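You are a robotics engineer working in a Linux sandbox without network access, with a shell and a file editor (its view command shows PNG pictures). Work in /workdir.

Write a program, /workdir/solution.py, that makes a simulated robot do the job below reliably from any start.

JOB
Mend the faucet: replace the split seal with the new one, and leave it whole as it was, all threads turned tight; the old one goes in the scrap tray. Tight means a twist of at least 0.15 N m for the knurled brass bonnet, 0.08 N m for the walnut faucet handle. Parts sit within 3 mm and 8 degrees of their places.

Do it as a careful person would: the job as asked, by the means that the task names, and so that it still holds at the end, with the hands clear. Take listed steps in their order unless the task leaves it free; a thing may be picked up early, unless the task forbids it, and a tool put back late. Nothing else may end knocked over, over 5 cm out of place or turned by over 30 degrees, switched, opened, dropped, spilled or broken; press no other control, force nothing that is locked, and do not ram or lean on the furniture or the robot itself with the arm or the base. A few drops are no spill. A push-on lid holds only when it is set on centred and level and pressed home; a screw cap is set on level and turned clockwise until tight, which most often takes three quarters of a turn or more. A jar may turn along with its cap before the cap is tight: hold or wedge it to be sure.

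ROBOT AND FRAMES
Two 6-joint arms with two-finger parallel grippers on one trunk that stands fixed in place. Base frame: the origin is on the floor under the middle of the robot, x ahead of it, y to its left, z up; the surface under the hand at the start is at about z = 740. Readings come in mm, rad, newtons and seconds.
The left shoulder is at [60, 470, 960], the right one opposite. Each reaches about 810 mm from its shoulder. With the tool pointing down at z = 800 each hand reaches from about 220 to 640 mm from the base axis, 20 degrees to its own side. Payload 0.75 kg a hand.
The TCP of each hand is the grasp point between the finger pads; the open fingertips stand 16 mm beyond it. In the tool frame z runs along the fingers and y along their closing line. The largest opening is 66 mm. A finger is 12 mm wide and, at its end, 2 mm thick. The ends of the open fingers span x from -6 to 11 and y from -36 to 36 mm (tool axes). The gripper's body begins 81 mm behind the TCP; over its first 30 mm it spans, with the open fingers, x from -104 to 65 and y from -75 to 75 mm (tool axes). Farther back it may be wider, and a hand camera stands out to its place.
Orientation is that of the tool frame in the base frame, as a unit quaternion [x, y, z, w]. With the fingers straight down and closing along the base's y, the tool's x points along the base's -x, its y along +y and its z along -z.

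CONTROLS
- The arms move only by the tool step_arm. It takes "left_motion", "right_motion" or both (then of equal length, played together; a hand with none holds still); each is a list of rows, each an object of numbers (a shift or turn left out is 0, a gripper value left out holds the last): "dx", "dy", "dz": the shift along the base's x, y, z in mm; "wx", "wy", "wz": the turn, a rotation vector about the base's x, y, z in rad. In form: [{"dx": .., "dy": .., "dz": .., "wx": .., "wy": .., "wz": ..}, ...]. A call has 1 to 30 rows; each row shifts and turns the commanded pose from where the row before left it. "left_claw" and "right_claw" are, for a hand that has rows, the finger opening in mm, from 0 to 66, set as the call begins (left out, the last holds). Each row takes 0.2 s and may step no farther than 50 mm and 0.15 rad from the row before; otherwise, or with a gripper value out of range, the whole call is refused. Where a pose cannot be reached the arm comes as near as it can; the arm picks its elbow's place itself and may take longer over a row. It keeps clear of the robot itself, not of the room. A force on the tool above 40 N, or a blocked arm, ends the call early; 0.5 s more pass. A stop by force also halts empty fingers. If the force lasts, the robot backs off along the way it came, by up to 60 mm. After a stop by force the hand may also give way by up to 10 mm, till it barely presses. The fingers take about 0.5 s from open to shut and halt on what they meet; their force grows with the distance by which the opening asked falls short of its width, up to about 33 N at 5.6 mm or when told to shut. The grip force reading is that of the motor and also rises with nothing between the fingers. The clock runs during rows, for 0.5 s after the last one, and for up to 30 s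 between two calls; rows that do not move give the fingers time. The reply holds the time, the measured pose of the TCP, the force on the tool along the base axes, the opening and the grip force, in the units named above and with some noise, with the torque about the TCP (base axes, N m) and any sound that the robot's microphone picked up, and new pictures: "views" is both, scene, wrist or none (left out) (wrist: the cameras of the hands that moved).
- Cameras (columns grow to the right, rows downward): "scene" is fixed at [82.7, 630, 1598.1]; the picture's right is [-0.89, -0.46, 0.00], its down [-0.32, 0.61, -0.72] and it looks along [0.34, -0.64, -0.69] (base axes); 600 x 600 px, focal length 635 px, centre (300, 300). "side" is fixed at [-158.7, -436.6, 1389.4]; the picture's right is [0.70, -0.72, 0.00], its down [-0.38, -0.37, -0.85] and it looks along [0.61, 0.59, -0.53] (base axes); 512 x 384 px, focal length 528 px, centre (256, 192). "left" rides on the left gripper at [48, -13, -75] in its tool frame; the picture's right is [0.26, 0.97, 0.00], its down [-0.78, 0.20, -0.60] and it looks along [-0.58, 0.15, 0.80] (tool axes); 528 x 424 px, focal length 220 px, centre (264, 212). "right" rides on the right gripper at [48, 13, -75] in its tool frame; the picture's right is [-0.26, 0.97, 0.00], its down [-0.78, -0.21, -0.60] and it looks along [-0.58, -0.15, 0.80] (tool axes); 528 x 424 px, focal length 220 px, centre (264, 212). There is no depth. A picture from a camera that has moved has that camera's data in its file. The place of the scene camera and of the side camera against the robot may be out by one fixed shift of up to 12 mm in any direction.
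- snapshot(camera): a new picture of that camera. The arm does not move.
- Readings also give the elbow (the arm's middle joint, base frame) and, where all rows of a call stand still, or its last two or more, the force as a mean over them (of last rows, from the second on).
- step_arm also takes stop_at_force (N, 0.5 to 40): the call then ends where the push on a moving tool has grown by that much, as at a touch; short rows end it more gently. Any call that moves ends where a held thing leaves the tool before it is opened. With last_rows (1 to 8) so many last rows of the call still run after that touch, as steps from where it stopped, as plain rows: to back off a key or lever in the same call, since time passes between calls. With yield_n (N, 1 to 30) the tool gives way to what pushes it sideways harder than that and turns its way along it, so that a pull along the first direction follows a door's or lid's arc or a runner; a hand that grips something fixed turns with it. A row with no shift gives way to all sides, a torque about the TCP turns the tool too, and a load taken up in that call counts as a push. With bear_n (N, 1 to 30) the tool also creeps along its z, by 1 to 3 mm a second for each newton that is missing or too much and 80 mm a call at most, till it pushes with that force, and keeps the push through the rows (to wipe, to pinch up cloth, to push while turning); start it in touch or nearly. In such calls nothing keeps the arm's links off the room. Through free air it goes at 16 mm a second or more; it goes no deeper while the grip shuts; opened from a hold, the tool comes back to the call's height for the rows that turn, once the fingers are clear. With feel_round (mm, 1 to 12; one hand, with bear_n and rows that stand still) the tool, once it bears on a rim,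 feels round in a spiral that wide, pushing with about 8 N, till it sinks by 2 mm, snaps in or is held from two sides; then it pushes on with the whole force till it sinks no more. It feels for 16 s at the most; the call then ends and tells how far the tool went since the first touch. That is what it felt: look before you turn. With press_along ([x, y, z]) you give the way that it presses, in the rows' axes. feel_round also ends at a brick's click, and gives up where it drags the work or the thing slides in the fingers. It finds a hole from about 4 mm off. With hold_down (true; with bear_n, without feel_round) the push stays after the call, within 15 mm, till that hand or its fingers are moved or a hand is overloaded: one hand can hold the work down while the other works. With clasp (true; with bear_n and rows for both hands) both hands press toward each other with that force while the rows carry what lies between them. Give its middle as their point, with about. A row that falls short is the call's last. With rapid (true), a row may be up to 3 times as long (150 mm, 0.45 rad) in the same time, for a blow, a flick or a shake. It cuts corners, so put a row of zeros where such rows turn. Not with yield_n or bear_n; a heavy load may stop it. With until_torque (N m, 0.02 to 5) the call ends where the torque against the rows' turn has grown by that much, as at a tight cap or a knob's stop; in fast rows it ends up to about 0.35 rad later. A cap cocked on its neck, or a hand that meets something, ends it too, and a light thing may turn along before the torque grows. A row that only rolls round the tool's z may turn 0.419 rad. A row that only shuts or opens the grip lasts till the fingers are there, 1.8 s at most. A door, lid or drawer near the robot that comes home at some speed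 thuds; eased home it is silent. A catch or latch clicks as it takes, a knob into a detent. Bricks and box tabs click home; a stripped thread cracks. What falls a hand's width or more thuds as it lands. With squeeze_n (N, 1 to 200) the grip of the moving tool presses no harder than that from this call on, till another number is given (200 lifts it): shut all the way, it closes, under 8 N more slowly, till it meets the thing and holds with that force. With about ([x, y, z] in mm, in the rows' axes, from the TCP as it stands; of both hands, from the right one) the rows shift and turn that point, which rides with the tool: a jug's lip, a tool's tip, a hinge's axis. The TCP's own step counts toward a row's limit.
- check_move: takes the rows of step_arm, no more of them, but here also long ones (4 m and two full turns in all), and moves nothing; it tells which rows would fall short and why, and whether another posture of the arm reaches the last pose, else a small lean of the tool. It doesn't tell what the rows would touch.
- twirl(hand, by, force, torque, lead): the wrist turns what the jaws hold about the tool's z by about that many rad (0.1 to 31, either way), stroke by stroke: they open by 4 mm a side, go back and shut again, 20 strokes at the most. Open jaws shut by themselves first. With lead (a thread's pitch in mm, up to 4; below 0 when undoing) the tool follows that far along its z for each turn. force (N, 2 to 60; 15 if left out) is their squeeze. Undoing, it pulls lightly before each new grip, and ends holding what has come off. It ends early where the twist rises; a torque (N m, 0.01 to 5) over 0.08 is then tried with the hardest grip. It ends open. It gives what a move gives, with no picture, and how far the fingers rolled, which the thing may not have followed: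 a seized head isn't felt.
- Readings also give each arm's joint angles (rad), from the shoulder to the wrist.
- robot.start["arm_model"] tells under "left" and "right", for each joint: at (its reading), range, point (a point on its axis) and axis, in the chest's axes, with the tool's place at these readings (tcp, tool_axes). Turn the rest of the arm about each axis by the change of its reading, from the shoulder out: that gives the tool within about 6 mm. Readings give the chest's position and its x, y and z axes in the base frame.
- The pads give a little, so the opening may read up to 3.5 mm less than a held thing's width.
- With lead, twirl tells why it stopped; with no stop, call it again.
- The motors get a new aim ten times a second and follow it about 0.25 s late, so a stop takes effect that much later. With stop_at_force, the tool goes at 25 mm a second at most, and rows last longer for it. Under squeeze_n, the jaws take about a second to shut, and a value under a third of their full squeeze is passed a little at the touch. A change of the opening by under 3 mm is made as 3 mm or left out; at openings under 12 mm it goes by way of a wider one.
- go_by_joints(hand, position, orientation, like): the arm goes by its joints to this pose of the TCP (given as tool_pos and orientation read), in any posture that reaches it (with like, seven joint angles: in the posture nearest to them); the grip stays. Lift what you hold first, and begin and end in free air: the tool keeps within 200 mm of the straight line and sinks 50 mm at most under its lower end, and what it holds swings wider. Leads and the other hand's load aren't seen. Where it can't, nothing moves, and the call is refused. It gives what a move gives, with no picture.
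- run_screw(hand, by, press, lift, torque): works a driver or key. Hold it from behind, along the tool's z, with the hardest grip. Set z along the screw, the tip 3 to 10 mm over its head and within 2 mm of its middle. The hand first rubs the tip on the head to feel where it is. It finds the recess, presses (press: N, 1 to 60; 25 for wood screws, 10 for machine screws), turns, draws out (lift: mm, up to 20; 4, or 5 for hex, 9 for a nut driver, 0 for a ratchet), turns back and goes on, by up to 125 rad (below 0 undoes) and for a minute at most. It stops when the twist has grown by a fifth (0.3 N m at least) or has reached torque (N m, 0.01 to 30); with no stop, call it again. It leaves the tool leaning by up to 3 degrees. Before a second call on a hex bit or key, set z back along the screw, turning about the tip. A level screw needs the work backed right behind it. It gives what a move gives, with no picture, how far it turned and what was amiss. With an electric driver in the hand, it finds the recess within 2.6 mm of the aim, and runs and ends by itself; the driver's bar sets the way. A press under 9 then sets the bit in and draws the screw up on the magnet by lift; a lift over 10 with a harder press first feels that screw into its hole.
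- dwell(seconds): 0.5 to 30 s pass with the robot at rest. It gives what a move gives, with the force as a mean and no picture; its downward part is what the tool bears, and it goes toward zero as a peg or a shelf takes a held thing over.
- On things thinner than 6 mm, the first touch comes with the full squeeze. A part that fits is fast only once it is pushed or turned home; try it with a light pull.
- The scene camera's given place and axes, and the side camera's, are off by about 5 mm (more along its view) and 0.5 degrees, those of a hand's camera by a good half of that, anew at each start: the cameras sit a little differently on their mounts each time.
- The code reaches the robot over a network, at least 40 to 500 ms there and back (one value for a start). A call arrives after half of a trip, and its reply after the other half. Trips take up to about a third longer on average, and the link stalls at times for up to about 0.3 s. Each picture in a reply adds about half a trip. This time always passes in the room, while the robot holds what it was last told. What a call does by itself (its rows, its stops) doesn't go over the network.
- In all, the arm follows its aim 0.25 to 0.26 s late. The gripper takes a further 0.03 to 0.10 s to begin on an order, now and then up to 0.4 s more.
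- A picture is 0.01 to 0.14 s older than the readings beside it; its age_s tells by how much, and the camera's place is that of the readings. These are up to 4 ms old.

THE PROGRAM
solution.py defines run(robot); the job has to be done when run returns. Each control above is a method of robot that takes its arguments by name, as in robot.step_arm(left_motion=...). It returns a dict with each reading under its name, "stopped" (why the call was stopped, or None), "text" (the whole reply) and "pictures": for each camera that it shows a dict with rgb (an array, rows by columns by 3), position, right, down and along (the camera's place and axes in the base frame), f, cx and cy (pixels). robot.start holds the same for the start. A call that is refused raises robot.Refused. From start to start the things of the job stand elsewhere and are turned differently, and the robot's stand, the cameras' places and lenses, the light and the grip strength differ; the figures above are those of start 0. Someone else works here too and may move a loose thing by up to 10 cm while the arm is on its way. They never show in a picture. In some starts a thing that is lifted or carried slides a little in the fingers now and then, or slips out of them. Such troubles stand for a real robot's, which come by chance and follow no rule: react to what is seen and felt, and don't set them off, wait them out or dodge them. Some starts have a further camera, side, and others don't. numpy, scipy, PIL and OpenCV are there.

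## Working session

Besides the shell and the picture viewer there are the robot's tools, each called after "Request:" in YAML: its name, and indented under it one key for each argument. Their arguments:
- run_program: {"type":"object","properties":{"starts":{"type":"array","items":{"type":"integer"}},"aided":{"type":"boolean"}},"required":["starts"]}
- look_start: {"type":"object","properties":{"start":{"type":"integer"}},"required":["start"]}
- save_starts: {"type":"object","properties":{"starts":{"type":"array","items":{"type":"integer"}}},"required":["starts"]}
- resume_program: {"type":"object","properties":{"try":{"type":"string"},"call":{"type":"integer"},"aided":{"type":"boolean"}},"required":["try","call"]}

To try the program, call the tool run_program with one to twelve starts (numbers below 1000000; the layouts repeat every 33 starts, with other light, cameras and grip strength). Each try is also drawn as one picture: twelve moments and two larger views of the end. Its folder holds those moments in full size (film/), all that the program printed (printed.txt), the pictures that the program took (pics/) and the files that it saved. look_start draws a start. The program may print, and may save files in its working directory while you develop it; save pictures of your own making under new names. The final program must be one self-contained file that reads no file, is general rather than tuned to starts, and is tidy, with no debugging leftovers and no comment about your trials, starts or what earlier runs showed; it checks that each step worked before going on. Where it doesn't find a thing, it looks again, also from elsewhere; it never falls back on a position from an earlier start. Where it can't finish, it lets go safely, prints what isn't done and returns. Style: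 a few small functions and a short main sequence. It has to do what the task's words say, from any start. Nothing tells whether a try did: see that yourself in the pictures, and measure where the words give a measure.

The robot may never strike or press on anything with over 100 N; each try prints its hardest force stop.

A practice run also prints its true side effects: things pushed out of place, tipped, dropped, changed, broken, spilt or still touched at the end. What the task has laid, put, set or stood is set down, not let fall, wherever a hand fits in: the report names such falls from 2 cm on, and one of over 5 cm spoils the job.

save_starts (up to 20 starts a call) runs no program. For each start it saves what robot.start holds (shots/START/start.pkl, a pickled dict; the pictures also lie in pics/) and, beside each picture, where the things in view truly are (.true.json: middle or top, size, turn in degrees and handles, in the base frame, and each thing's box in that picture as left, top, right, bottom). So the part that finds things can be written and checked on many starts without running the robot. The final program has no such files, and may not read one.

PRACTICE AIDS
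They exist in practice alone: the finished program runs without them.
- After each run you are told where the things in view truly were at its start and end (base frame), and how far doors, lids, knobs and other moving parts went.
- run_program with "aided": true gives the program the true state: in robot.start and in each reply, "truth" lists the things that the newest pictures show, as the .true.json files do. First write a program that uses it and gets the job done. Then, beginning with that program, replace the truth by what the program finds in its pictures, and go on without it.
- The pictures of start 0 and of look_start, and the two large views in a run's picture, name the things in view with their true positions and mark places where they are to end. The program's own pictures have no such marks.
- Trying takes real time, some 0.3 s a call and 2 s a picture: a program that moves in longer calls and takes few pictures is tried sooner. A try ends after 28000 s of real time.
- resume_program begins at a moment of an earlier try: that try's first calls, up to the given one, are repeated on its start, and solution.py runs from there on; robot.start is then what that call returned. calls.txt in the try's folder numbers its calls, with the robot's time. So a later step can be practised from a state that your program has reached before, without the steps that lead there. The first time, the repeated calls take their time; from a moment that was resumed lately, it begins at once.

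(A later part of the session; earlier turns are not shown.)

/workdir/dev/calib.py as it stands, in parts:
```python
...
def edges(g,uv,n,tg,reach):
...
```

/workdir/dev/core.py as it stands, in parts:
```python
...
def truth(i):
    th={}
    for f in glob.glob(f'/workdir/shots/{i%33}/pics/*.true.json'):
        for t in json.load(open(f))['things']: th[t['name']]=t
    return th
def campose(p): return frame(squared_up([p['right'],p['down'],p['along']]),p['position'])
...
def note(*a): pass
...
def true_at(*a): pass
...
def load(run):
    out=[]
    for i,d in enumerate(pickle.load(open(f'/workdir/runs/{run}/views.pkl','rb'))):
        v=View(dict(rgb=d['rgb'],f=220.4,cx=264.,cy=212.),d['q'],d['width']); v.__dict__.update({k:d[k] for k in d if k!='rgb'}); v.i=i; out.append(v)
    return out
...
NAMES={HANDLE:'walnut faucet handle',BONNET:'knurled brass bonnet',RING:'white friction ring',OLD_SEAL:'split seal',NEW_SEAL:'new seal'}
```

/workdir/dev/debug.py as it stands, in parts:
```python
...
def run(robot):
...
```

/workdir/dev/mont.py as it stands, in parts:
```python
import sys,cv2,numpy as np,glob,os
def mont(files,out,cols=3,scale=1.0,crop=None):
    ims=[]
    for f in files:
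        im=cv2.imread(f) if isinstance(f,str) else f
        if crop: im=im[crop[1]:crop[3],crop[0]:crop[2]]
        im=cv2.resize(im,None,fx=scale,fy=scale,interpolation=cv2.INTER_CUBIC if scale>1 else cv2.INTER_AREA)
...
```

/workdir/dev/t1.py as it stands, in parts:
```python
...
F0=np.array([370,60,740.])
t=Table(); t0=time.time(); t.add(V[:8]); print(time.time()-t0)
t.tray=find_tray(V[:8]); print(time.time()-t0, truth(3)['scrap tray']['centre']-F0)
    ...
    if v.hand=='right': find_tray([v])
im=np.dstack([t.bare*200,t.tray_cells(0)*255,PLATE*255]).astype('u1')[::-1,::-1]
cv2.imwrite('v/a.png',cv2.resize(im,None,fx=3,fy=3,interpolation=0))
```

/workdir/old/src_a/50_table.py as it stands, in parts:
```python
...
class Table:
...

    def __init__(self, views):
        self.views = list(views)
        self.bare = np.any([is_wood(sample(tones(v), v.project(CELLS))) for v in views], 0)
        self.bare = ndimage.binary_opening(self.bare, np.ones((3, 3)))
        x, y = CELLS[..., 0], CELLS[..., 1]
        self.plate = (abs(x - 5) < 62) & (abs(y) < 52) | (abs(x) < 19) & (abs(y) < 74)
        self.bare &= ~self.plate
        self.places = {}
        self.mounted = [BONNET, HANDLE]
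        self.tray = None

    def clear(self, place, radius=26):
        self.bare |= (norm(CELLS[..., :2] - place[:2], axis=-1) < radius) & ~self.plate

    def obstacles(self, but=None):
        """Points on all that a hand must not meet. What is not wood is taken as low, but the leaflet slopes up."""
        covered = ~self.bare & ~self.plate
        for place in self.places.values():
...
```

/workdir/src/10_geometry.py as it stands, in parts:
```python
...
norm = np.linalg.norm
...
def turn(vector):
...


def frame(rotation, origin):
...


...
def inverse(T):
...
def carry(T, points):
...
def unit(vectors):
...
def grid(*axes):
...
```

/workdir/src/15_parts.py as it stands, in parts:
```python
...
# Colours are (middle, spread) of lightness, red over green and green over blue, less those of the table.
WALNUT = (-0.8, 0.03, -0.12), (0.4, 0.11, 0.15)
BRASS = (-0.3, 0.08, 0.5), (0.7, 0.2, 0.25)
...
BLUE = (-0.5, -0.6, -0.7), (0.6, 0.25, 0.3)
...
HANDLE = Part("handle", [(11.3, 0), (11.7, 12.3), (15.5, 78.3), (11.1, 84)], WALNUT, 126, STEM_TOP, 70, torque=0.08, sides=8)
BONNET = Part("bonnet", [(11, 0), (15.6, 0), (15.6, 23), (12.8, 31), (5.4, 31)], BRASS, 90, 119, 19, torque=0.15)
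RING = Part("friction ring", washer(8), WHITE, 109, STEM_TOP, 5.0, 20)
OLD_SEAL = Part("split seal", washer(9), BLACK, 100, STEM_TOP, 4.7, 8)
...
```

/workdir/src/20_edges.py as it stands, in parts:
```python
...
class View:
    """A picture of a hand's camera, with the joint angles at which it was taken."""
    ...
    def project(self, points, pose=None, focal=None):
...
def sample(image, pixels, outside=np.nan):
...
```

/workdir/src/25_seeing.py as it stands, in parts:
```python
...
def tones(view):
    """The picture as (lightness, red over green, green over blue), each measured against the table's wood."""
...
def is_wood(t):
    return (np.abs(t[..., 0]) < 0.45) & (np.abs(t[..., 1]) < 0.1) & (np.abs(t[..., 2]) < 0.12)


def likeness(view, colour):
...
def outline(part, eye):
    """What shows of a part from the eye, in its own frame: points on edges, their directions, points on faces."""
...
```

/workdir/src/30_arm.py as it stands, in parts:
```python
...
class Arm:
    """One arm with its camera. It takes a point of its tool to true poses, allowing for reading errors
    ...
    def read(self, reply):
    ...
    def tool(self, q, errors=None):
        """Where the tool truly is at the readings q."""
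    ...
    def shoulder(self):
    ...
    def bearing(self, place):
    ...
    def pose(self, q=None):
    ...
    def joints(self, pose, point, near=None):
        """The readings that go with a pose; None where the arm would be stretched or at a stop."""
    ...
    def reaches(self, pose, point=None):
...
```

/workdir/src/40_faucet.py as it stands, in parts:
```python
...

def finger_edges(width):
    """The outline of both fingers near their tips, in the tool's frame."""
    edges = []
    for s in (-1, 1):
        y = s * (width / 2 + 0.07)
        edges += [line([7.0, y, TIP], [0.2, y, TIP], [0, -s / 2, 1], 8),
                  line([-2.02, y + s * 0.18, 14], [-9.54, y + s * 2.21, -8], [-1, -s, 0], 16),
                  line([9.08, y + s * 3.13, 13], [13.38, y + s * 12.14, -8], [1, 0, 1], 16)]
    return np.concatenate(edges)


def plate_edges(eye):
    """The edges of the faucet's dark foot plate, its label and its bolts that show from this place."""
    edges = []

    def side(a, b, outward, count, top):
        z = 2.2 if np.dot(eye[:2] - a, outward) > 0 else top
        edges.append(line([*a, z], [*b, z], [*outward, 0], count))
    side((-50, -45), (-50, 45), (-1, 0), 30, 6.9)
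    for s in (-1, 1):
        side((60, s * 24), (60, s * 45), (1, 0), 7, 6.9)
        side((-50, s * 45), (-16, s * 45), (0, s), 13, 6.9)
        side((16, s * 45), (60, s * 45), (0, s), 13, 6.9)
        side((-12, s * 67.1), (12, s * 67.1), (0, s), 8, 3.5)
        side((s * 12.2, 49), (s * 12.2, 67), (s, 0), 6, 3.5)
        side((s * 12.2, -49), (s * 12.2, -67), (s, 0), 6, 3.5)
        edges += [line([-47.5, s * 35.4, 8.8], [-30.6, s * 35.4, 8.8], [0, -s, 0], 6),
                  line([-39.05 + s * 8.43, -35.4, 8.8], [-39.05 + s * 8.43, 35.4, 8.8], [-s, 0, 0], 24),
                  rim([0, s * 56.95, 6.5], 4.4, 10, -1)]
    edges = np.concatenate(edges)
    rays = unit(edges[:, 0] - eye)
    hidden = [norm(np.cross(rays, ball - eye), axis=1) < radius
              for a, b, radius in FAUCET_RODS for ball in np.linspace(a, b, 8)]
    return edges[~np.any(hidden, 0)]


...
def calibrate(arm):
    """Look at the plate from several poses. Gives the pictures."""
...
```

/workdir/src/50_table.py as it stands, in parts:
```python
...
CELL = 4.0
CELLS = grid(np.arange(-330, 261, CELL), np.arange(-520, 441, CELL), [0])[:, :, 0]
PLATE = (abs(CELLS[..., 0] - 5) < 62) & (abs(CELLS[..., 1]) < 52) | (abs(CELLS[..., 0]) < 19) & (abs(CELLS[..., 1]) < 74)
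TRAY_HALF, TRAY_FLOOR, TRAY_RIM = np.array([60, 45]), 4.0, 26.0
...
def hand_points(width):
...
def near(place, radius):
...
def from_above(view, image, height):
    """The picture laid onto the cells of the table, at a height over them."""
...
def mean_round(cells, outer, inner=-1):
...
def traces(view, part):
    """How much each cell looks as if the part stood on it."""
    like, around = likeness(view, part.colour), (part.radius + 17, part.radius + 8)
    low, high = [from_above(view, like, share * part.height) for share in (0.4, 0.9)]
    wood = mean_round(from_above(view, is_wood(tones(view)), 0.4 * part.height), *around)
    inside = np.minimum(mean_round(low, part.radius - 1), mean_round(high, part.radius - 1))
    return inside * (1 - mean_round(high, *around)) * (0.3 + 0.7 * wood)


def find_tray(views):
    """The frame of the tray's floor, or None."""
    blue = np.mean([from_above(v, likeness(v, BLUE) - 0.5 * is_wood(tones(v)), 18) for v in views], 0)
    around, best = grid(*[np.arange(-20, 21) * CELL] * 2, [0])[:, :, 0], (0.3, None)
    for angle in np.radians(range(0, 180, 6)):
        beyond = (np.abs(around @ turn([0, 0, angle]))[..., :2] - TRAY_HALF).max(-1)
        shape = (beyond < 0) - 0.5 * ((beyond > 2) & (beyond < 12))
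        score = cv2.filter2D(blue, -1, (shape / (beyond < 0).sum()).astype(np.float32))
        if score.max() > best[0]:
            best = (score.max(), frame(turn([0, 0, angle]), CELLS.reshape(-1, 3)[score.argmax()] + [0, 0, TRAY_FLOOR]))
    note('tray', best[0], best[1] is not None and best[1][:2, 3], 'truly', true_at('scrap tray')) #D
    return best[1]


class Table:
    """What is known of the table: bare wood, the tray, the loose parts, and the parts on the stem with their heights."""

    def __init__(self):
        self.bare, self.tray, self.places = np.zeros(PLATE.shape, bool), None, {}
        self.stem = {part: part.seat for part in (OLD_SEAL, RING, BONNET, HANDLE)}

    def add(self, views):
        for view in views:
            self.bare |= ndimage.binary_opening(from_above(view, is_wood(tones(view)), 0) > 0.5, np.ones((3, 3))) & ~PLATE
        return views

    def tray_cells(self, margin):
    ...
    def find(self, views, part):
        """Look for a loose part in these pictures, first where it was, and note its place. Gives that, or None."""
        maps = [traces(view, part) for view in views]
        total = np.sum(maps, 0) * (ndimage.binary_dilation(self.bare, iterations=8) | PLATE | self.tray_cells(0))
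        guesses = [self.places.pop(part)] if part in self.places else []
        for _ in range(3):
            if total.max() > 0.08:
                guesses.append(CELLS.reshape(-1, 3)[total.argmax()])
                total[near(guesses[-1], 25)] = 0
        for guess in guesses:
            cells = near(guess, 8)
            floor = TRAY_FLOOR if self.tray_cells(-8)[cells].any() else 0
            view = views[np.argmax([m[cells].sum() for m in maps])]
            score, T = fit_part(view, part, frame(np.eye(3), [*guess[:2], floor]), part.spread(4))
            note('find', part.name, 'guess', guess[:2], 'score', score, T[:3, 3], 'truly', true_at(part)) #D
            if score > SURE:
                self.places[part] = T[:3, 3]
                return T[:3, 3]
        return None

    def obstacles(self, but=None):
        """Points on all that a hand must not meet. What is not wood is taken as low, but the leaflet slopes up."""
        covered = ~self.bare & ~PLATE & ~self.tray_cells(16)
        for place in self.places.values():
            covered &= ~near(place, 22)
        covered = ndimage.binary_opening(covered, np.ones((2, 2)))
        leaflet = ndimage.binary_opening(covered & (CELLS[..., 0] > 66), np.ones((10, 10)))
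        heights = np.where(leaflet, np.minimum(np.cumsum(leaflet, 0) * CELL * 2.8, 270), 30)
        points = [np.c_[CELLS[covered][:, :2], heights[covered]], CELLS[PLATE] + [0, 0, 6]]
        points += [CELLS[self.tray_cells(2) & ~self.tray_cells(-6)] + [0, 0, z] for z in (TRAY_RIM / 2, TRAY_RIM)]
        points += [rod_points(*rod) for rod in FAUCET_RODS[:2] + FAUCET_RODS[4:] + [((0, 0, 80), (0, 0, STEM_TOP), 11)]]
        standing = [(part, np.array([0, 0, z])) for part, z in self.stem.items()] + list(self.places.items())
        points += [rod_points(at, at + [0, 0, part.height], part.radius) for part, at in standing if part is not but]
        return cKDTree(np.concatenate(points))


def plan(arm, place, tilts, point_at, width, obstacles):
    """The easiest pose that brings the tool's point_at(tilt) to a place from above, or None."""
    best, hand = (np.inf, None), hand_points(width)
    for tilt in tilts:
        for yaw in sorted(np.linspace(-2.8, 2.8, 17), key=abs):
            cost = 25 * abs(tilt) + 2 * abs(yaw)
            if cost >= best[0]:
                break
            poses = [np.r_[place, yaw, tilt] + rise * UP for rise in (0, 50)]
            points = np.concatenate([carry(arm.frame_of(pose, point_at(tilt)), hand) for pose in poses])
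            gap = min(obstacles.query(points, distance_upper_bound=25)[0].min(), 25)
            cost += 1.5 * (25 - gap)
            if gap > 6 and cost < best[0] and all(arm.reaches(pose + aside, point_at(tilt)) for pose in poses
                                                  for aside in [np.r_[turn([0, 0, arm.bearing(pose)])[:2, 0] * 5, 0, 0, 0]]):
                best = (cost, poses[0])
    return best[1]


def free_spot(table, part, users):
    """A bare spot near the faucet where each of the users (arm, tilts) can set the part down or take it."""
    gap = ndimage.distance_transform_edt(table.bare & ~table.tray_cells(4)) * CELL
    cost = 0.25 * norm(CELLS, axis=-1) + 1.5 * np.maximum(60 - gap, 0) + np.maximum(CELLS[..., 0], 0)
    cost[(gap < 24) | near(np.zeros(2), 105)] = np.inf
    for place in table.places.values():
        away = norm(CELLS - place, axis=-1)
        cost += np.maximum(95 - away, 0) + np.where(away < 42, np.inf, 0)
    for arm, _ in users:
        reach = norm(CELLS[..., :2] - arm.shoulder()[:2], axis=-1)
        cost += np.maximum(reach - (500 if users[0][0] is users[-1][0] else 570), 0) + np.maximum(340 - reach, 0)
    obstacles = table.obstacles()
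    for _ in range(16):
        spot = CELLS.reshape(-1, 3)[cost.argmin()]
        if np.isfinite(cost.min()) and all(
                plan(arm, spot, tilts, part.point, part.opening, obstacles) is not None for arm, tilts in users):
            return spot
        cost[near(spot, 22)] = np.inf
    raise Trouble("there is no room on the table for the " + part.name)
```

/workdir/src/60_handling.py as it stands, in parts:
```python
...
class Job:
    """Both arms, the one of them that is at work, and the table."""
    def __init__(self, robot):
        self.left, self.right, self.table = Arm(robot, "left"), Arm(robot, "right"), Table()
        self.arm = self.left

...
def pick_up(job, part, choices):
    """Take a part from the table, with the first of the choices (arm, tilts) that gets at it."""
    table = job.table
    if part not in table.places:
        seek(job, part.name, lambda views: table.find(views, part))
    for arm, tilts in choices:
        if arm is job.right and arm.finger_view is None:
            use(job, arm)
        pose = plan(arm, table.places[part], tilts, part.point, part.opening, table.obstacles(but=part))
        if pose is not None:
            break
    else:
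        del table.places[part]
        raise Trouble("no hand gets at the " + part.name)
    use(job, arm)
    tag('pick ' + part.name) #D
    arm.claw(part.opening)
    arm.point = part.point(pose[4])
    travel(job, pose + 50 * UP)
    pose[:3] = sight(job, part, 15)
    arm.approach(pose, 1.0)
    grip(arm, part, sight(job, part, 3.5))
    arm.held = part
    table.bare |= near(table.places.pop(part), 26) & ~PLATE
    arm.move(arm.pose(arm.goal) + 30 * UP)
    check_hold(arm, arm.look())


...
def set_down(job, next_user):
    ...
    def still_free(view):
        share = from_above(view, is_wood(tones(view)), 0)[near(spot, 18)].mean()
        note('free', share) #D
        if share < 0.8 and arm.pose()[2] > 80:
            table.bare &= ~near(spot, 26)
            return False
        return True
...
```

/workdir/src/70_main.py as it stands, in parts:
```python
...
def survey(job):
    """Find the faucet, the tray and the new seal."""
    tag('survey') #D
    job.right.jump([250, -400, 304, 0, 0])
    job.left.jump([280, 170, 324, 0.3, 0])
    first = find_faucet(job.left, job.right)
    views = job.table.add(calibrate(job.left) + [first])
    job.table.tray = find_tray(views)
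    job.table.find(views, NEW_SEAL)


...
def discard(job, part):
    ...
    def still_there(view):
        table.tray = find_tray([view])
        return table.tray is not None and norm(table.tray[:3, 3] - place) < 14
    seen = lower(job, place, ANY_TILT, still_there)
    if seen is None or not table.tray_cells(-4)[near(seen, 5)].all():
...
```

View /workdir/v/b.png

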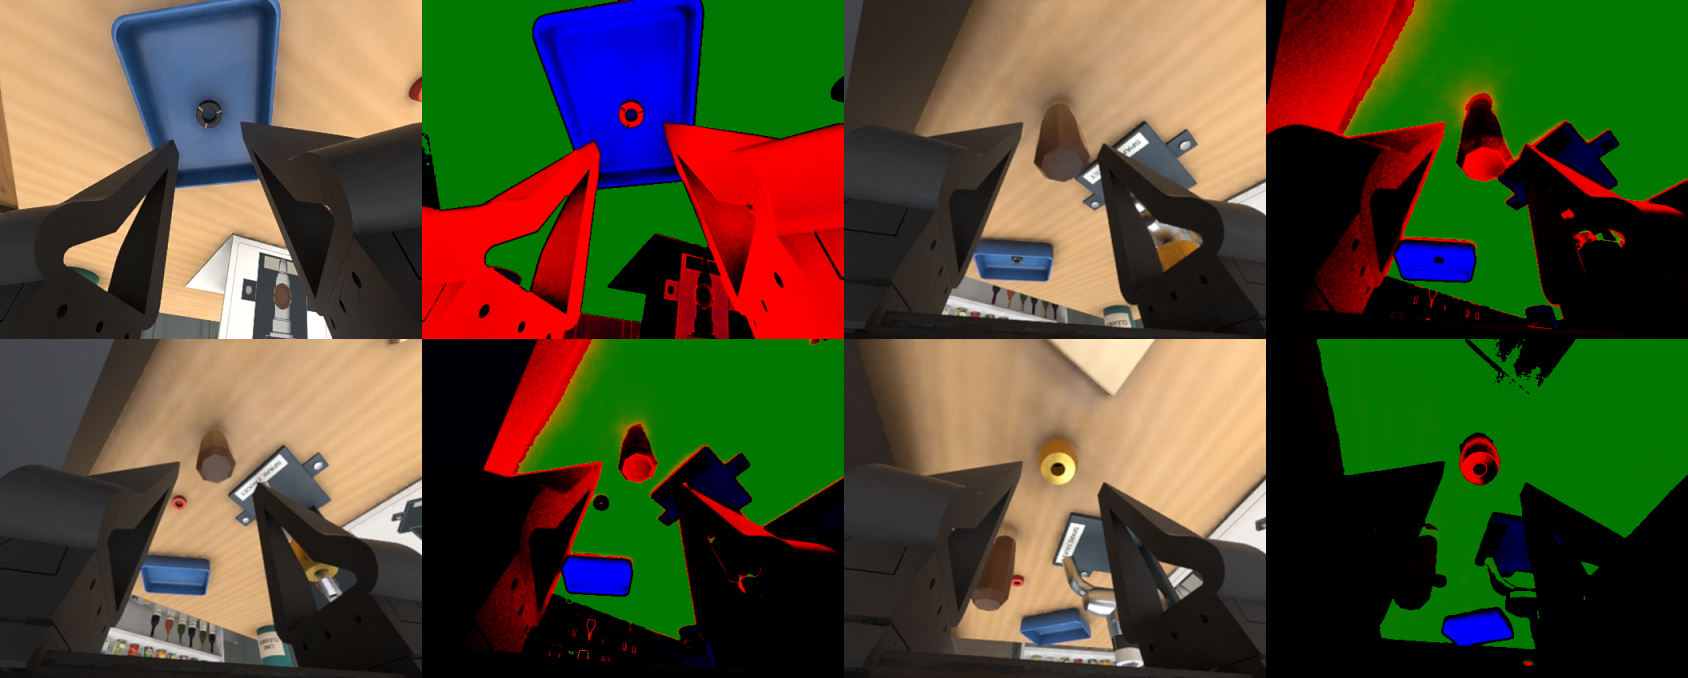

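View /workdir/v/a.png

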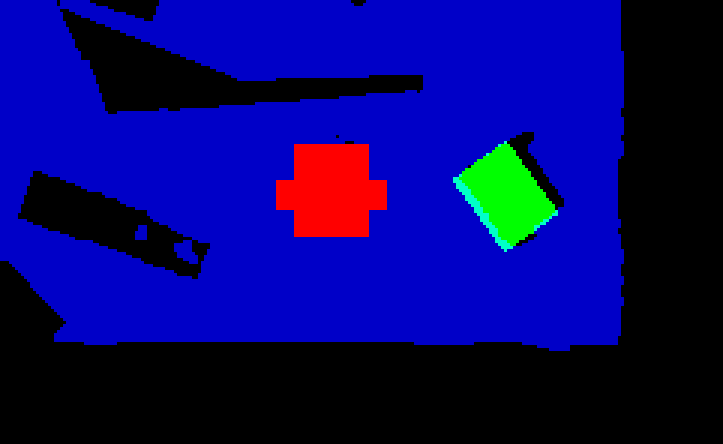

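```bash
cd /workdir && cat > dev/t3.py <<'EOF'
from core import *
ims=[]
for i in range(0,33):
    s=pickle.load(open(f'shots/{i}/start.pkl','rb')); th=truth(i); b=th['peg board']
    p=s['pictures']['left']; v=View(p,None,66); v.pose=campose(p); t=tones(v)
    pts=grid(np.arange(-90,91,4),np.arange(-16,17,4),[0]).reshape(-1,3)@turn([0,0,np.radians(b['yaw'])]).T+[*b['centre'][:2],750]
    uv=v.project(pts); x=sample(t,uv); x=x[np.isfinite(x).all(1)]; x=x[x[:,0]>-.6]
    w=t[is_wood(t)]
    if len(x)>20 and i%2: print(i,'board',np.median(x,0),'sd',x.std(0),'wood r/g pct',np.percentile(w[:,1],[1,10,90,99]),'g/b',np.percentile(w[:,2],[1,10,90,99]),'L',np.percentile(w[:,0],[1,10,90,99]))
    if i%4==1:
        g=cv2.GaussianBlur(t,(0,0),1.5)
        ims+=[v.rgb[...,::-1].astype('u1'),np.dstack([np.clip(128+g[...,1]*1200,0,255)]*3).astype('u1')]
mont(ims,'v/a.png',6,.55)
V=load('013_start3')
for i in (13,68,69,11):
    v=V[i]; v.pose[2,3]+=2.2; c=v.truth[NAMES[HANDLE]]; T=frame(np.eye(3),np.r_[c['centre'][:2],c['foot_top_z'][0]]-[370,60,740])
    f=outline(HANDLE,carry(inverse(T),v.pose[:3,3]))[2]; print(i); print(np.c_[f[:,2],sample(tones(v),v.project(carry(T,f)))][[4,5,6,7,-10,-9,-3,-2]].tolist().__repr__()[:0] or np.round(np.c_[f[:,2],sample(tones(v),v.project(carry(T,f)))][::2],2).T)
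EOF
python3 dev/t3.py
```

```text
1 board [-0.07  0.   -0.01] sd [0.22 0.06 0.05] wood r/g pct [-0.05 -0.01  0.02  0.09] g/b [-0.07 -0.03  0.04  0.1 ] L [-0.43 -0.19  0.1   0.17]
3 board [ 0.25 -0.12 -0.1 ] sd [0.15 0.07 0.06] wood r/g pct [-0.04 -0.01  0.02  0.08] g/b [-0.08 -0.03  0.04  0.11] L [-0.39 -0.2   0.06  0.09]
5 board [ 0.21 -0.18 -0.2 ] sd [0.1  0.01 0.03] wood r/g pct [-0.07 -0.04  0.02  0.09] g/b [-0.08 -0.05  0.03  0.1 ] L [-0.42 -0.09  0.05  0.08]
7 board [ 0.25 -0.13 -0.12] sd [0.06 0.01 0.02] wood r/g pct [-0.04 -0.01  0.01  0.08] g/b [-0.08 -0.04  0.03  0.09] L [-0.39 -0.13  0.05  0.1 ]
9 board [ 0.22 -0.1  -0.11] sd [0.04 0.01 0.01] wood r/g pct [-0.1  -0.02  0.01  0.07] g/b [-0.11 -0.04  0.03  0.07] L [-0.39 -0.14  0.1   0.21]
11 board [ 0.24 -0.19 -0.13] sd [0.03 0.02 0.01] wood r/g pct [-0.07 -0.03  0.04  0.1 ] g/b [-0.08 -0.04  0.04  0.1 ] L [-0.43 -0.29  0.06  0.1 ]
13 board [ 0.04 -0.    0.  ] sd [0.13 0.07 0.06] wood r/g pct [-0.04 -0.01  0.01  0.07] g/b [-0.07 -0.03  0.03  0.09] L [-0.36 -0.1   0.07  0.13]
15 board [ 0.26 -0.19 -0.16] sd [0.06 0.02 0.02] wood r/g pct [-0.07 -0.03  0.02  0.1 ] g/b [-0.07 -0.04  0.03  0.11] L [-0.43 -0.19  0.1   0.13]Traceback (most recent call last):
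  File "/workdir/dev/t3.py", line 4, in <module>
    s=pickle.load(open(f'shots/{i}/start.pkl','rb')); th=truth(i); b=th['peg board']
                                                                     ~~^^^^^^^^^^^^^
KeyError: 'peg board'
```

View /workdir/v/a.png

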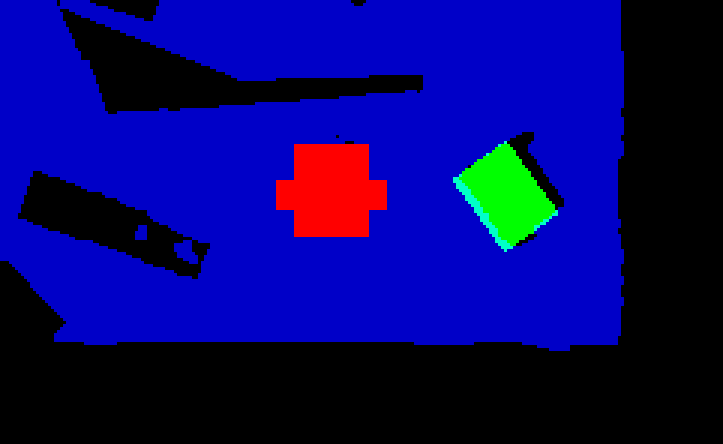

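```bash
cd /workdir && sed -i "s/th=truth(i); b=th\['peg board'\]/th=truth(i); b=th.get('peg board')\n    if not b: continue/" dev/t3.py && python3 dev/t3.py | tail -28
```

```text
11 board [ 0.24 -0.19 -0.13] sd [0.03 0.02 0.01] wood r/g pct [-0.07 -0.03  0.04  0.1 ] g/b [-0.08 -0.04  0.04  0.1 ] L [-0.43 -0.29  0.06  0.1 ]
13 board [ 0.04 -0.    0.  ] sd [0.13 0.07 0.06] wood r/g pct [-0.04 -0.01  0.01  0.07] g/b [-0.07 -0.03  0.03  0.09] L [-0.36 -0.1   0.07  0.13]
15 board [ 0.26 -0.19 -0.16] sd [0.06 0.02 0.02] wood r/g pct [-0.07 -0.03  0.02  0.1 ] g/b [-0.07 -0.04  0.03  0.11] L [-0.43 -0.19  0.1   0.13]
21 board [ 0.24 -0.12 -0.09] sd [0.04 0.01 0.01] wood r/g pct [-0.05 -0.01  0.01  0.08] g/b [-0.08 -0.04  0.04  0.1 ] L [-0.39 -0.15  0.06  0.08]
25 board [ 0.28 -0.12 -0.11] sd [0.06 0.01 0.01] wood r/g pct [-0.05 -0.01  0.01  0.07] g/b [-0.09 -0.04  0.03  0.1 ] L [-0.36 -0.15  0.08  0.12]
27 board [ 0.26 -0.18 -0.16] sd [0.2  0.07 0.07] wood r/g pct [-0.08 -0.04  0.02  0.1 ] g/b [-0.08 -0.04  0.03  0.1 ] L [-0.42 -0.14  0.11  0.14]
29 board [ 0.29 -0.12 -0.1 ] sd [0.23 0.06 0.05] wood r/g pct [-0.04 -0.02  0.02  0.08] g/b [-0.08 -0.04  0.04  0.1 ] L [-0.4  -0.21  0.08  0.12]
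31 board [ 0.3  -0.13 -0.12] sd [0.11 0.04 0.04] wood r/g pct [-0.05 -0.01  0.01  0.04] g/b [-0.08 -0.03  0.03  0.06] L [-0.38 -0.17  0.1   0.15]
13
[[ 6.15  6.15 45.3  81.15 81.15 81.15 81.15]
 [-0.44 -0.54 -0.67 -0.7  -0.93 -1.16 -0.47]
 [ 0.05  0.05  0.12  0.09  0.18  0.16  0.04]
 [ 0.06  0.06  0.1  -0.08  0.06  0.08 -0.05]]
68
[[ 6.15  6.15 45.3  81.15 81.15 81.15 81.15]
 [-0.49 -0.52 -0.67 -0.73 -0.94 -1.11 -0.45]
 [ 0.07  0.06  0.12  0.08  0.18  0.15  0.03]
 [ 0.07  0.07  0.1  -0.08  0.07  0.07 -0.04]]
69
[[ 6.15  6.15 45.3  81.15 81.15 81.15 81.15]
 [-0.51 -0.57 -0.82 -0.98 -0.93 -1.31 -0.83]
 [ 0.05  0.05  0.15  0.08  0.17  0.13 -0.1 ]
 [ 0.08  0.08  0.13 -0.1  -0.    0.08 -0.26]]
11
[[ 6.15  6.15 45.3  81.15 81.15 81.15 81.15]
 [-0.35 -0.39 -0.8  -1.43 -0.91 -1.96 -0.9 ]
 [ 0.04  0.05  0.13  0.13  0.13  0.11 -0.06]
 [ 0.06  0.1   0.12 -0.03 -0.03  0.04 -0.2 ]]
```

View /workdir/v/a.png

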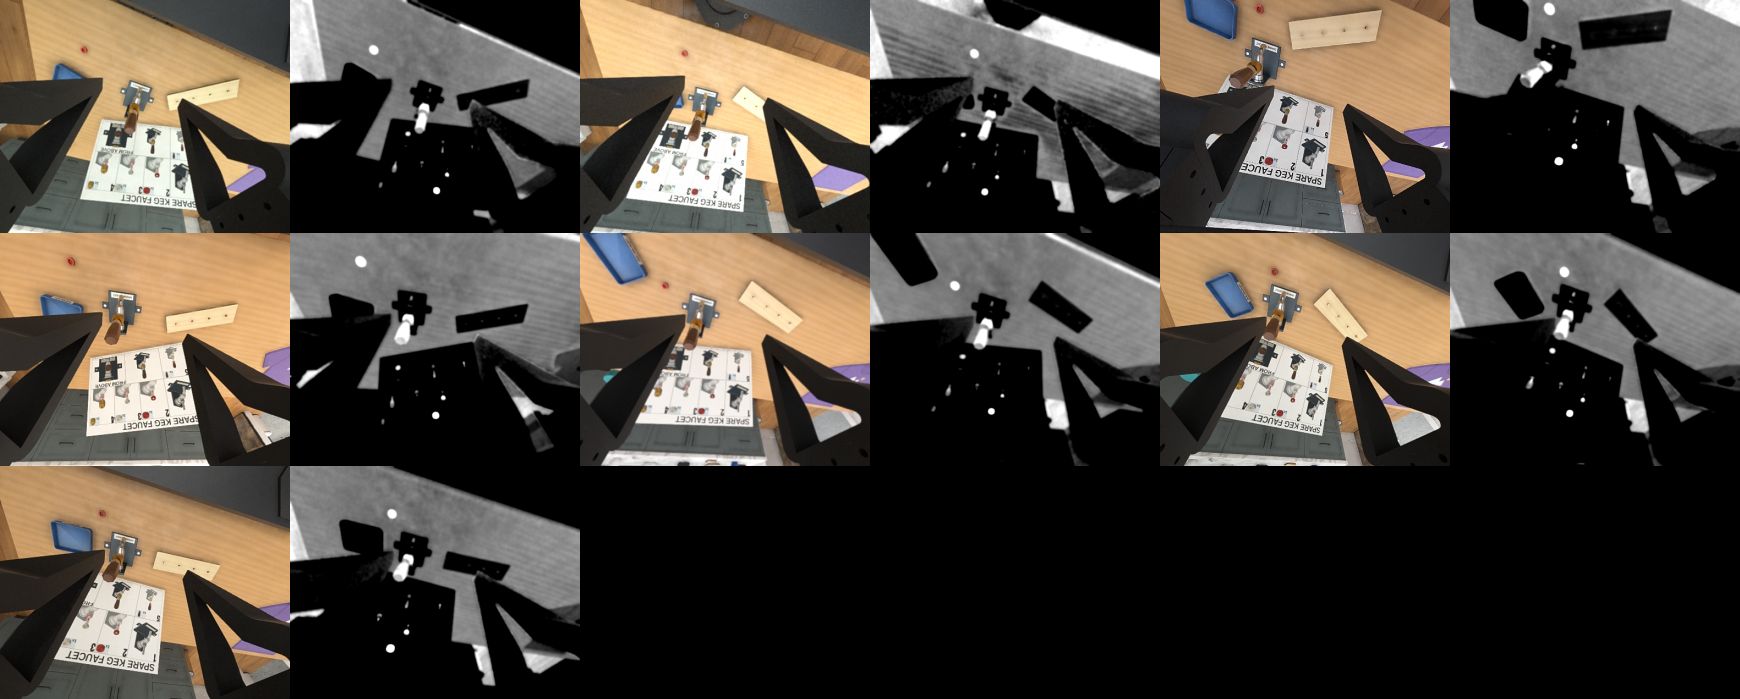

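```bash
cd /workdir && python3 - <<'EOF'
def sub(p,*pairs):
    s=open(p).read()
    for a,b in pairs:
        assert a in s,(p,a); s=s.replace(a,b)
    open(p,'w').write(s)
open('dev/sub.py','w').write('''def sub(p,*pairs):
    s=open(p).read()
    for a,b in pairs:
        assert a in s,(p,a); s=s.replace(a,b)
    open(p,'w').write(s)
''')
sub('src/15_parts.py',("(-0.8, 0.03, -0.12), (0.4, 0.11, 0.15)","(-0.9, 0.1, 0.0), (0.42, 0.1, 0.17)"))
sub('src/25_seeing.py',("(np.abs(t[..., 1]) < 0.1)","(np.abs(t[..., 1] - 0.02) < 0.08)"))
sub('src/40_faucet.py',('''    rays = unit(edges[:, 0] - eye)
    hidden = [norm(np.cross(rays, ball - eye), axis=1) < radius
              for a, b, radius in FAUCET_RODS for ball in np.linspace(a, b, 8)]
    return edges[~np.any(hidden, 0)]
''','''    return edges[~behind_faucet(eye, edges[:, 0])]
'''),('''def finger_edges(''','''def behind_faucet(eye, points):
    rays = unit(points - eye)
    balls = np.concatenate([np.linspace([*a, radius], [*b, radius], 8) for a, b, radius in FAUCET_RODS])
    ways = balls[:, :3] - eye
    return ((ways ** 2).sum(1) - (rays @ ways.T) ** 2 < balls[:, 3] ** 2).any(-1)


def finger_edges('''))
sub('src/50_table.py',('''    return inside * (1 - mean_round(high, *around)) * (0.3 + 0.7 * wood)
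''','''    shown = ~behind_faucet(view.pose[:3, 3], CELLS + [0, 0, 0.9 * part.height])
    return inside * (1 - mean_round(high, *around)) * (0.3 + 0.7 * wood) * shown
'''),
('''    blue = np.mean([from_above(v, likeness(v, BLUE) - 0.5 * is_wood(tones(v)), 18) for v in views], 0)
    around, best = grid(*[np.arange(-20, 21) * CELL] * 2, [0])[:, :, 0], (0.3, None)
''','''    blue, wood = np.sum([[from_above(v, image, 18) for image in (likeness(v, BLUE), is_wood(tones(v)))] for v in views], 0)
    blue = (blue - 0.5 * wood) / np.maximum(blue + wood, 1)
    around, best = grid(*[np.arange(-20, 21) * CELL] * 2, [0])[:, :, 0], (0.6, None)
'''),
('''    def __init__(self):
        self.bare, self.tray, self.places = np.zeros(PLATE.shape, bool), None, {}
        self.stem = {part: part.seat for part in (OLD_SEAL, RING, BONNET, HANDLE)}

    def add(self, views):
        for view in views:
            self.bare |= ndimage.binary_opening(from_above(view, is_wood(tones(view)), 0) > 0.5, np.ones((3, 3))) & ~PLATE
        return views
''','''    def __init__(self, views):
        self.votes, self.places, self.tray = np.zeros(PLATE.shape), {}, find_tray(views)
        self.stem = {part: part.seat for part in (OLD_SEAL, RING, BONNET, HANDLE)}
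        self.add(views)
        pale = ndimage.binary_closing(self.votes < 0, np.ones((7, 7))) & ~self.tray_cells(16)
        self.leaflet = ndimage.binary_opening(pale & (CELLS[..., 0] > 66), np.ones((10, 10)))

    def add(self, views):
        """Each picture votes for the cells that show wood, and against those that show something pale."""
        for view in views:
            wood = is_wood(tones(view))
            self.votes += from_above(view, np.where(wood, 1, -1.0 * (tones(view)[..., 0] > -0.2)), 0)
        return views

    def bare(self):
        return ndimage.binary_opening(self.votes > 0.5, np.ones((3, 3))) & ~PLATE & ~self.leaflet
'''),
("(ndimage.binary_dilation(self.bare, iterations=8) | PLATE | self.tray_cells(0))","(ndimage.binary_dilation(self.bare(), iterations=6) & ~PLATE | self.tray_cells(0))"),
("covered = ~self.bare & ~PLATE","covered = ~self.bare() & ~PLATE"),
('''        leaflet = ndimage.binary_opening(covered & (CELLS[..., 0] > 66), np.ones((10, 10)))
        heights = np.where(leaflet, np.minimum(np.cumsum(leaflet, 0) * CELL * 2.8, 270), 30)
''','''        heights = np.where(self.leaflet, np.minimum(np.cumsum(self.leaflet, 0) * CELL * 2.8, 270), 30)
'''),
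("table.bare & ~table.tray_cells(4)","table.bare() & ~table.tray_cells(4)"),
('''            if gap > 6 and cost < best[0] and all(arm.reaches(pose + aside, point_at(tilt)) for pose in poses
                                                  for aside in [np.r_[turn([0, 0, arm.bearing(pose)])[:2, 0] * 5, 0, 0, 0]]):
''','''            if gap > 6 and cost < best[0] and all(arm.reaches(pose + beyond, point_at(tilt)) for pose in poses):
'''),
("    best, hand = (np.inf, None), hand_points(width)\n","    best, hand = (np.inf, None), hand_points(width)\n    beyond = np.r_[8 * unit(place[:2] - arm.shoulder()[:2]), 0, 0, 0]\n"))
sub('src/60_handling.py',("Arm(robot, \"right\"), Table()","Arm(robot, \"right\"), None"),
("    table.bare |= near(table.places.pop(part), 26) & ~PLATE\n","    table.votes[near(table.places.pop(part), 24)] = 2\n"),
("            table.bare &= ~near(spot, 26)","            table.votes[near(spot, 26)] = -9"))
sub('src/70_main.py',('''    views = job.table.add(calibrate(job.left) + [first])
    job.table.tray = find_tray(views)
''','''    views = calibrate(job.left) + [first]
    job.table = Table(views)
'''),
('''        table.tray = find_tray([view])
        return table.tray is not None and norm(table.tray[:3, 3] - place) < 14
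''','''        blue, wood = [from_above(view, image, TRAY_FLOOR)[near(place, 30)].mean() for image in (likeness(view, BLUE), is_wood(tones(view)))]
        note('blue', blue, wood, 'truly', true_at('scrap tray')) #D
        seen = find_tray([view]) if arm.pose()[2] > 80 else table.tray
        table.tray = seen if blue > 0.3 and wood < 0.03 or seen is not table.tray else None
        return table.tray is not None and norm(table.tray[:3, 3] - place) < 18
'''))
EOF
sed -i 's/^t=Table(); t0=time.time(); t.add(V\[:8\]); print(time.time()-t0)/t0=time.time(); t=Table(V[:8])/; s/t.bare\*200/t.bare()*200/; s/PLATE\*255/PLATE*255+t.leaflet*150/' dev/t1.py; python3 dev/t1.py | grep -v '^--' | cut -c1-100 | head -48
```

```text
tray 0.99461144 [   6. -240.] truly None
tray 0.99461144 [   6. -240.] truly None
0.678386926651001 [   1. -233.   13.]
find new seal guess [-90. -96.] score 0.6726338463994366 [-91.38 -97.47   0.  ] truly None
1.3941593170166016 [-91. -97.   4.]
find handle guess [-178.  124.] score 0.07962933011716979 [-179.26  127.55    0.  ] truly None
find handle guess [-178.   96.] score 0.09381140928196197 [-179.89  101.33    0.  ] truly None
find handle guess [-178.   68.] score 0.09497404785354711 [-180.24   70.94   -0.  ] truly None
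find bonnet guess [  30. -132.] score 0.46300665531644636 [  47.53 -123.38    0.  ] truly None
find friction ring guess [126.  96.] score 0.43317631622086233 [127.78 104.08   0.  ] truly None
find split seal guess [  22. -168.] score 0.30878856248779485 [  18.68 -168.95    0.  ] truly None
find handle guess [-122.    4.] score 0.5760484961994498 [-113.24   -2.05    0.  ] truly None
find bonnet guess [-78. 100.] score 0.5650573278843591 [-78.68 101.68   0.  ] truly None
find friction ring guess [  2. 156.] score 0.7105493877009412 [  3.1  155.96   0.  ] truly None
find split seal guess [-142. -144.] score 0.6310447940753926 [-140.32 -140.73    0.  ] truly None
tray 0.6 False truly None
tray 0.8777112 [   2. -236.] truly None
tray 0.9715769 [   2. -236.] truly None
tray 0.6 False truly None
tray 0.8371254 [   6. -232.] truly None
tray 0.95871276 [   6. -236.] truly None
tray 0.9531402 [   2. -232.] truly None
find split seal guess [-142. -140.] score 0.623319179912856 [-140.22 -141.24    0.  ] truly None
tray 0.6 False truly None
find split seal guess [-142. -140.] score 0.6525106255745983 [-140.72 -141.33    0.  ] truly None
tray 0.6 False truly None
tray 0.6 False truly None
tray 0.6140187 [   2. -236.] truly None
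tray 0.6 False truly None
find split seal guess [ 118. -224.] score 0.28567750069869385 [ 125.61 -223.52    0.  ] truly None
tray 0.72714907 [   6. -236.] truly None
find new seal guess [-90. -96.] score 0.7656782337621423 [-91.84 -96.61   0.  ] truly None
find new seal guess [-94. -96.] score 0.7417930273446735 [-91.97 -96.53   0.  ] truly None
find friction ring guess [  2. 156.] score 0.6967414294246007 [  3.38 156.17   0.  ] truly None
find friction ring guess [  6. 156.] score 0.655400667030253 [  2.82 156.07   0.  ] truly None
find bonnet guess [-78. 104.] score 0.5880438015199679 [-78.61 102.29   0.  ] truly None
find bonnet guess [-78.  96.] score 0.6159150491482005 [-78.5  102.11   0.  ] truly None
find handle guess [-122.    4.] score 0.5716692749044322 [-113.45   -1.75    0.  ] truly None
find handle guess [-122.    4.] score 0.5411482563672694 [-113.49   -1.81    0.  ] truly None
```

View /workdir/v/a.png

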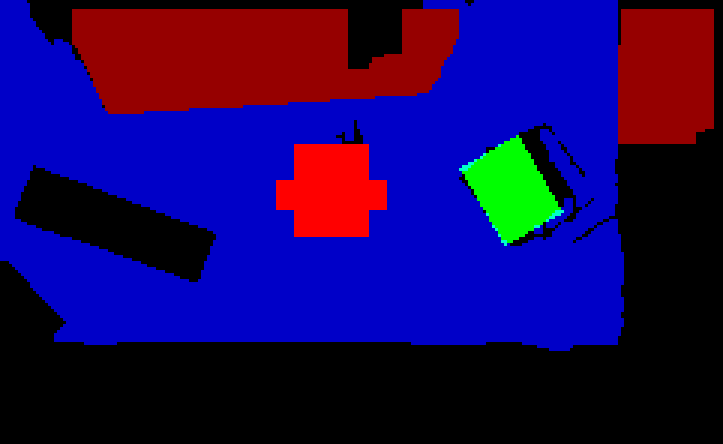

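```bash
cd /workdir && python3 - <<'EOF'
import sys; sys.path.insert(0,'dev')
from sub import sub
sub('src/50_table.py',("pale & (CELLS[..., 0] > 66)","pale & (CELLS[..., 0] > 66) & (CELLS[..., 1] > -240)"),
("(ndimage.binary_dilation(self.bare(), iterations=6) & ~PLATE | self.tray_cells(0))","(ndimage.binary_dilation(self.bare(), iterations=6) & ~PLATE & ~self.leaflet | self.tray_cells(0))"))
EOF
cat > dev/mock.py <<'EOF'
"""Kinematic dry run of the logic: no physics, no vision."""
import core,time,traceback
from core import *
LOG=[]
core.tag=lambda t: LOG.append(t)
def note(*a):
    if a[0] in('TROUBLE',): LOG.append('!!'+str(a[1]))
    if a[0]=='stance': LOG.append('%.2f'%a[1])
core.note=note
class R:
    class Refused(Exception): pass
    def __init__(s,i): s.start=pickle.load(open(f'/workdir/shots/{i}/start.pkl','rb'))
def play(s,aims,**o):
    s.aim=aims[-1]; s.q=s.goal; s.stopped=None; W['rows']+=len(aims)+3; W['calls']+=1
    c=o.get(s.hand+'_claw')
    if c is not None: s.width=c or (30 if W['opening']>45 else 18); W['opening']=c
    s.twist=0
    if 'until_torque' in o: s.stopped='t'; W['t']=1
    elif W.get('t'): s.twist=-1; W['t']=0
    p=s.pose()
    if W.get('job') and W['job'].table:
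        for q in aims:
            pts=carry(s.tool(q),hand_points(38)); 
            if pts[:,2].min()<-14: LOG.append('LOW')
Arm.play=play
def jump(s,p): s.q=s.goal=s.aim=s.joints(p,s.point); s.unsure=False; assert s.q is not None
Arm.jump=jump
class V:
    def __init__(s,a): s.q=a.q
Arm.look=lambda s:V(s)
def find_faucet(l,r):
    for a in(l,r): a.base=frame(np.eye(3),-W['F0'])
core.find_faucet=find_faucet
core.learn_from=lambda a,v:a.plate_views.append(v)
def ff(a,v): a.finger_view=1
core.fit_fingers=ff; core.fit_errors=lambda a:None
V.pose=None
def rect(t,m=0): return (np.abs((CELLS-(np.array(t['centre'])-W['F0']))@turn([0,0,np.radians(t['yaw'])]))[...,:2]<np.array(t['size'][:2])/2+m).all(-1)
def tray(v): t=W['th']['scrap tray']; return frame(turn([0,0,np.radians(t['yaw'])]),[*(np.array(t['centre'])-W['F0'])[:2],4])
core.find_tray=tray
def add(s,views):
    if not s.votes.any():
        th=W['th']; B=CELLS+W['F0']; s.votes[:]=1
        things=[t for t in th.values() if 'centre' in t]
        s.votes[(B[...,0]<min(230,th['new seal']['centre'][0]-30))|(B[...,1]<min(th['scrap tray']['centre'][1]-85,th['new seal']['centre'][1]-30,-180))]=0
        s.votes[rect(th['scrap tray'],4)]=0
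        if 'peg board' in th: s.votes[rect(th['peg board'],4)]=-1
        s.votes[(CELLS[...,0]>110)&(abs(CELLS[...,1]-40)<210)&~rect(th['scrap tray'],40)]=-1
    return views
Table.add=add
def find(s,views,part):
    if part not in s.places: s.places[part]=(np.array(W['th']['new seal']['centre'])-W['F0'])*[1,1,0]
    return s.places[part]
Table.find=find
core.check_hold=lambda a,v:False
core.on_stem=lambda v,p:p.seat
core.from_above=lambda v,im,h:np.ones(PLATE.shape)*im
core.is_wood=lambda t:float(not LOG[-1].startswith('discard')); core.tones=lambda v:0; core.likeness=lambda v,c:1
_J=Job.__init__
def init(s,r): _J(s,r); W['job']=s
Job.__init__=init
core.print=lambda *a:None
for i in map(int,sys.argv[1:]) if sys.argv[1:] else range(33):
    th=truth(i); W=dict(th=th,F0=np.array([*th[NAMES[HANDLE]]['centre'][:2],740]),rows=0,calls=0,opening=0); LOG.clear(); t0=time.time()
    try: run(R(i))
    except Exception: LOG.append(traceback.format_exc()[-300:])
    short=[l for l in LOG if l[:2] in('!!','0.','se','su','LO') and l not in('set handle','set bonnet','set friction ring') or '\n' in l]
    print(i,W['F0'][:2],W['calls'],'%.0fs'%(time.time()-t0),' | '.join(short[1:]))
EOF
python3 dev/mock.py 2>&1 | cut -c1-330
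```

```text
0 [470. 110.] 151 3s 0.00 | 0.00 | 0.00 | 0.00
1 [420. 110.] 182 5s 0.00 | 0.00 | 0.00 | 0.00 | set split seal | survey | set new seal
2 [370.  60.] 182 7s 0.00 | 0.00 | 0.00 | 0.00 | set split seal | survey | set new seal
3 [370.  60.] 171 6s 0.00 | 0.00 | 0.00 | 0.00 | set split seal | survey
4 [470.  60.] 171 5s 0.21 | 0.07 | 0.07 | 0.07 | set split seal | survey
5 [470.  60.] 171 5s 0.21 | 0.07 | 0.07 | 0.07 | set split seal | survey
6 [370.  60.] 108 9s 0.00 | 0.00 | 0.00 | 0.00 | set split seal | survey | set new seal | !!the left arm does not reach that far | set new seal | !!the left arm does not reach that far | set new seal | !!the left arm does not reach that far | set new seal | !!the left arm does not reach that far | set new seal | !!the left arm d
    try: run(R(i))
         ~~~^^^^^^
  File "/workdir/src/70_main.py", line 94, in run
    persist(job, step, part)
    ~~~~~~~^^^^^^^^^^^^^^^^^
  File "/workdir/src/70_main.py", line 83, in persist
    raise Trouble("giving up on the " + part.name)
core.Trouble: giving up on the new seal

7 [420. 110.] 119 10s 0.00 | 0.00 | 0.00 | 0.00 | set split seal | survey | !!no hand gets at the new seal | seek new seal | !!no hand gets at the new seal | seek new seal | !!no hand gets at the new seal | seek new seal | !!no hand gets at the new seal | seek new seal | !!no hand gets at the new seal | seek new seal | !!no hand
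    try: run(R(i))
         ~~~^^^^^^
  File "/workdir/src/70_main.py", line 94, in run
    persist(job, step, part)
    ~~~~~~~^^^^^^^^^^^^^^^^^
  File "/workdir/src/70_main.py", line 83, in persist
    raise Trouble("giving up on the " + part.name)
core.Trouble: giving up on the new seal

8 [470. 160.] 162 4s 0.00 | 0.00 | 0.00 | 0.00 | set new seal
9 [470. 210.] 151 3s 0.00 | 0.00 | 0.00 | 0.00
10 [370.  60.] 171 3s 0.00 | 0.00 | 0.00 | 0.00 | set split seal | survey
11 [470.  60.] 171 5s 0.21 | 0.07 | 0.07 | 0.07 | set split seal | survey
12 [420.  10.] 182 7s 0.21 | 0.07 | 0.14 | 0.14 | set split seal | survey | set new seal
13 [420. 110.] 171 3s 0.00 | 0.00 | 0.00 | 0.00 | set split seal | survey
14 [470. 160.] 162 4s 0.00 | 0.00 | 0.00 | 0.00 | set new seal
15 [470.  60.] 171 3s 0.21 | 0.07 | 0.07 | 0.07 | set split seal | survey
16 [420. 110.] 182 6s 0.00 | 0.00 | 0.00 | 0.00 | set split seal | survey | set new seal
17 [470.  60.] 182 8s 0.21 | 0.07 | 0.07 | 0.07 | set split seal | survey | set new seal
18 [470.  60.] 171 5s 0.21 | 0.07 | 0.07 | 0.07 | set split seal | survey
19 [370.  60.] 182 6s 0.00 | 0.00 | 0.00 | 0.00 | set split seal | survey | set new seal
20 [470. 210.] 7 0s                                          ~~~~~~~~~^^^^^^^
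  File "/workdir/dev/mock.py", line 39, in tray
    def tray(v): t=W['th']['scrap tray']; return frame(turn([0,0,np.radians(t['yaw'])]),[*(np.array(t['centre'])-W['F0'])[:2],4])
                   ~~~~~~~^^^^^^^^^^^^^^
KeyError: 'scrap tray'

21 [420.  10.] 182 7s 0.21 | 0.07 | 0.14 | 0.14 | set split seal | survey | set new seal
22 [470.  60.] 171 6s 0.21 | 0.07 | 0.07 | 0.07 | set split seal | survey
23 [370.  60.] 182 8s 0.00 | 0.00 | 0.00 | 0.00 | set split seal | survey | set new seal
24 [470.  60.] 171 6s 0.21 | 0.07 | 0.07 | 0.07 | set split seal | survey
25 [370.  60.] 171 6s 0.00 | 0.00 | 0.00 | 0.00 | set split seal | survey
26 [470.  60.] 182 7s 0.21 | 0.07 | 0.07 | 0.07 | set split seal | survey | set new seal
27 [470.  60.] 171 4s 0.21 | 0.07 | 0.07 | 0.07 | set split seal | survey
28 [420. 110.] 171 5s 0.00 | 0.00 | 0.00 | 0.00 | set split seal | survey
29 [370.  60.] 171 8s 0.00 | 0.00 | 0.00 | 0.00 | set split seal | survey
30 [420.  10.] 171 7s 0.21 | 0.07 | 0.14 | 0.14 | set split seal | survey
31 [370.  10.] 171 7s 0.07 | 0.00 | 0.00 | 0.00 | set split seal | survey
32 [470. 160.] 162 5s 0.00 | 0.00 | 0.00 | 0.00 | set new seal
```

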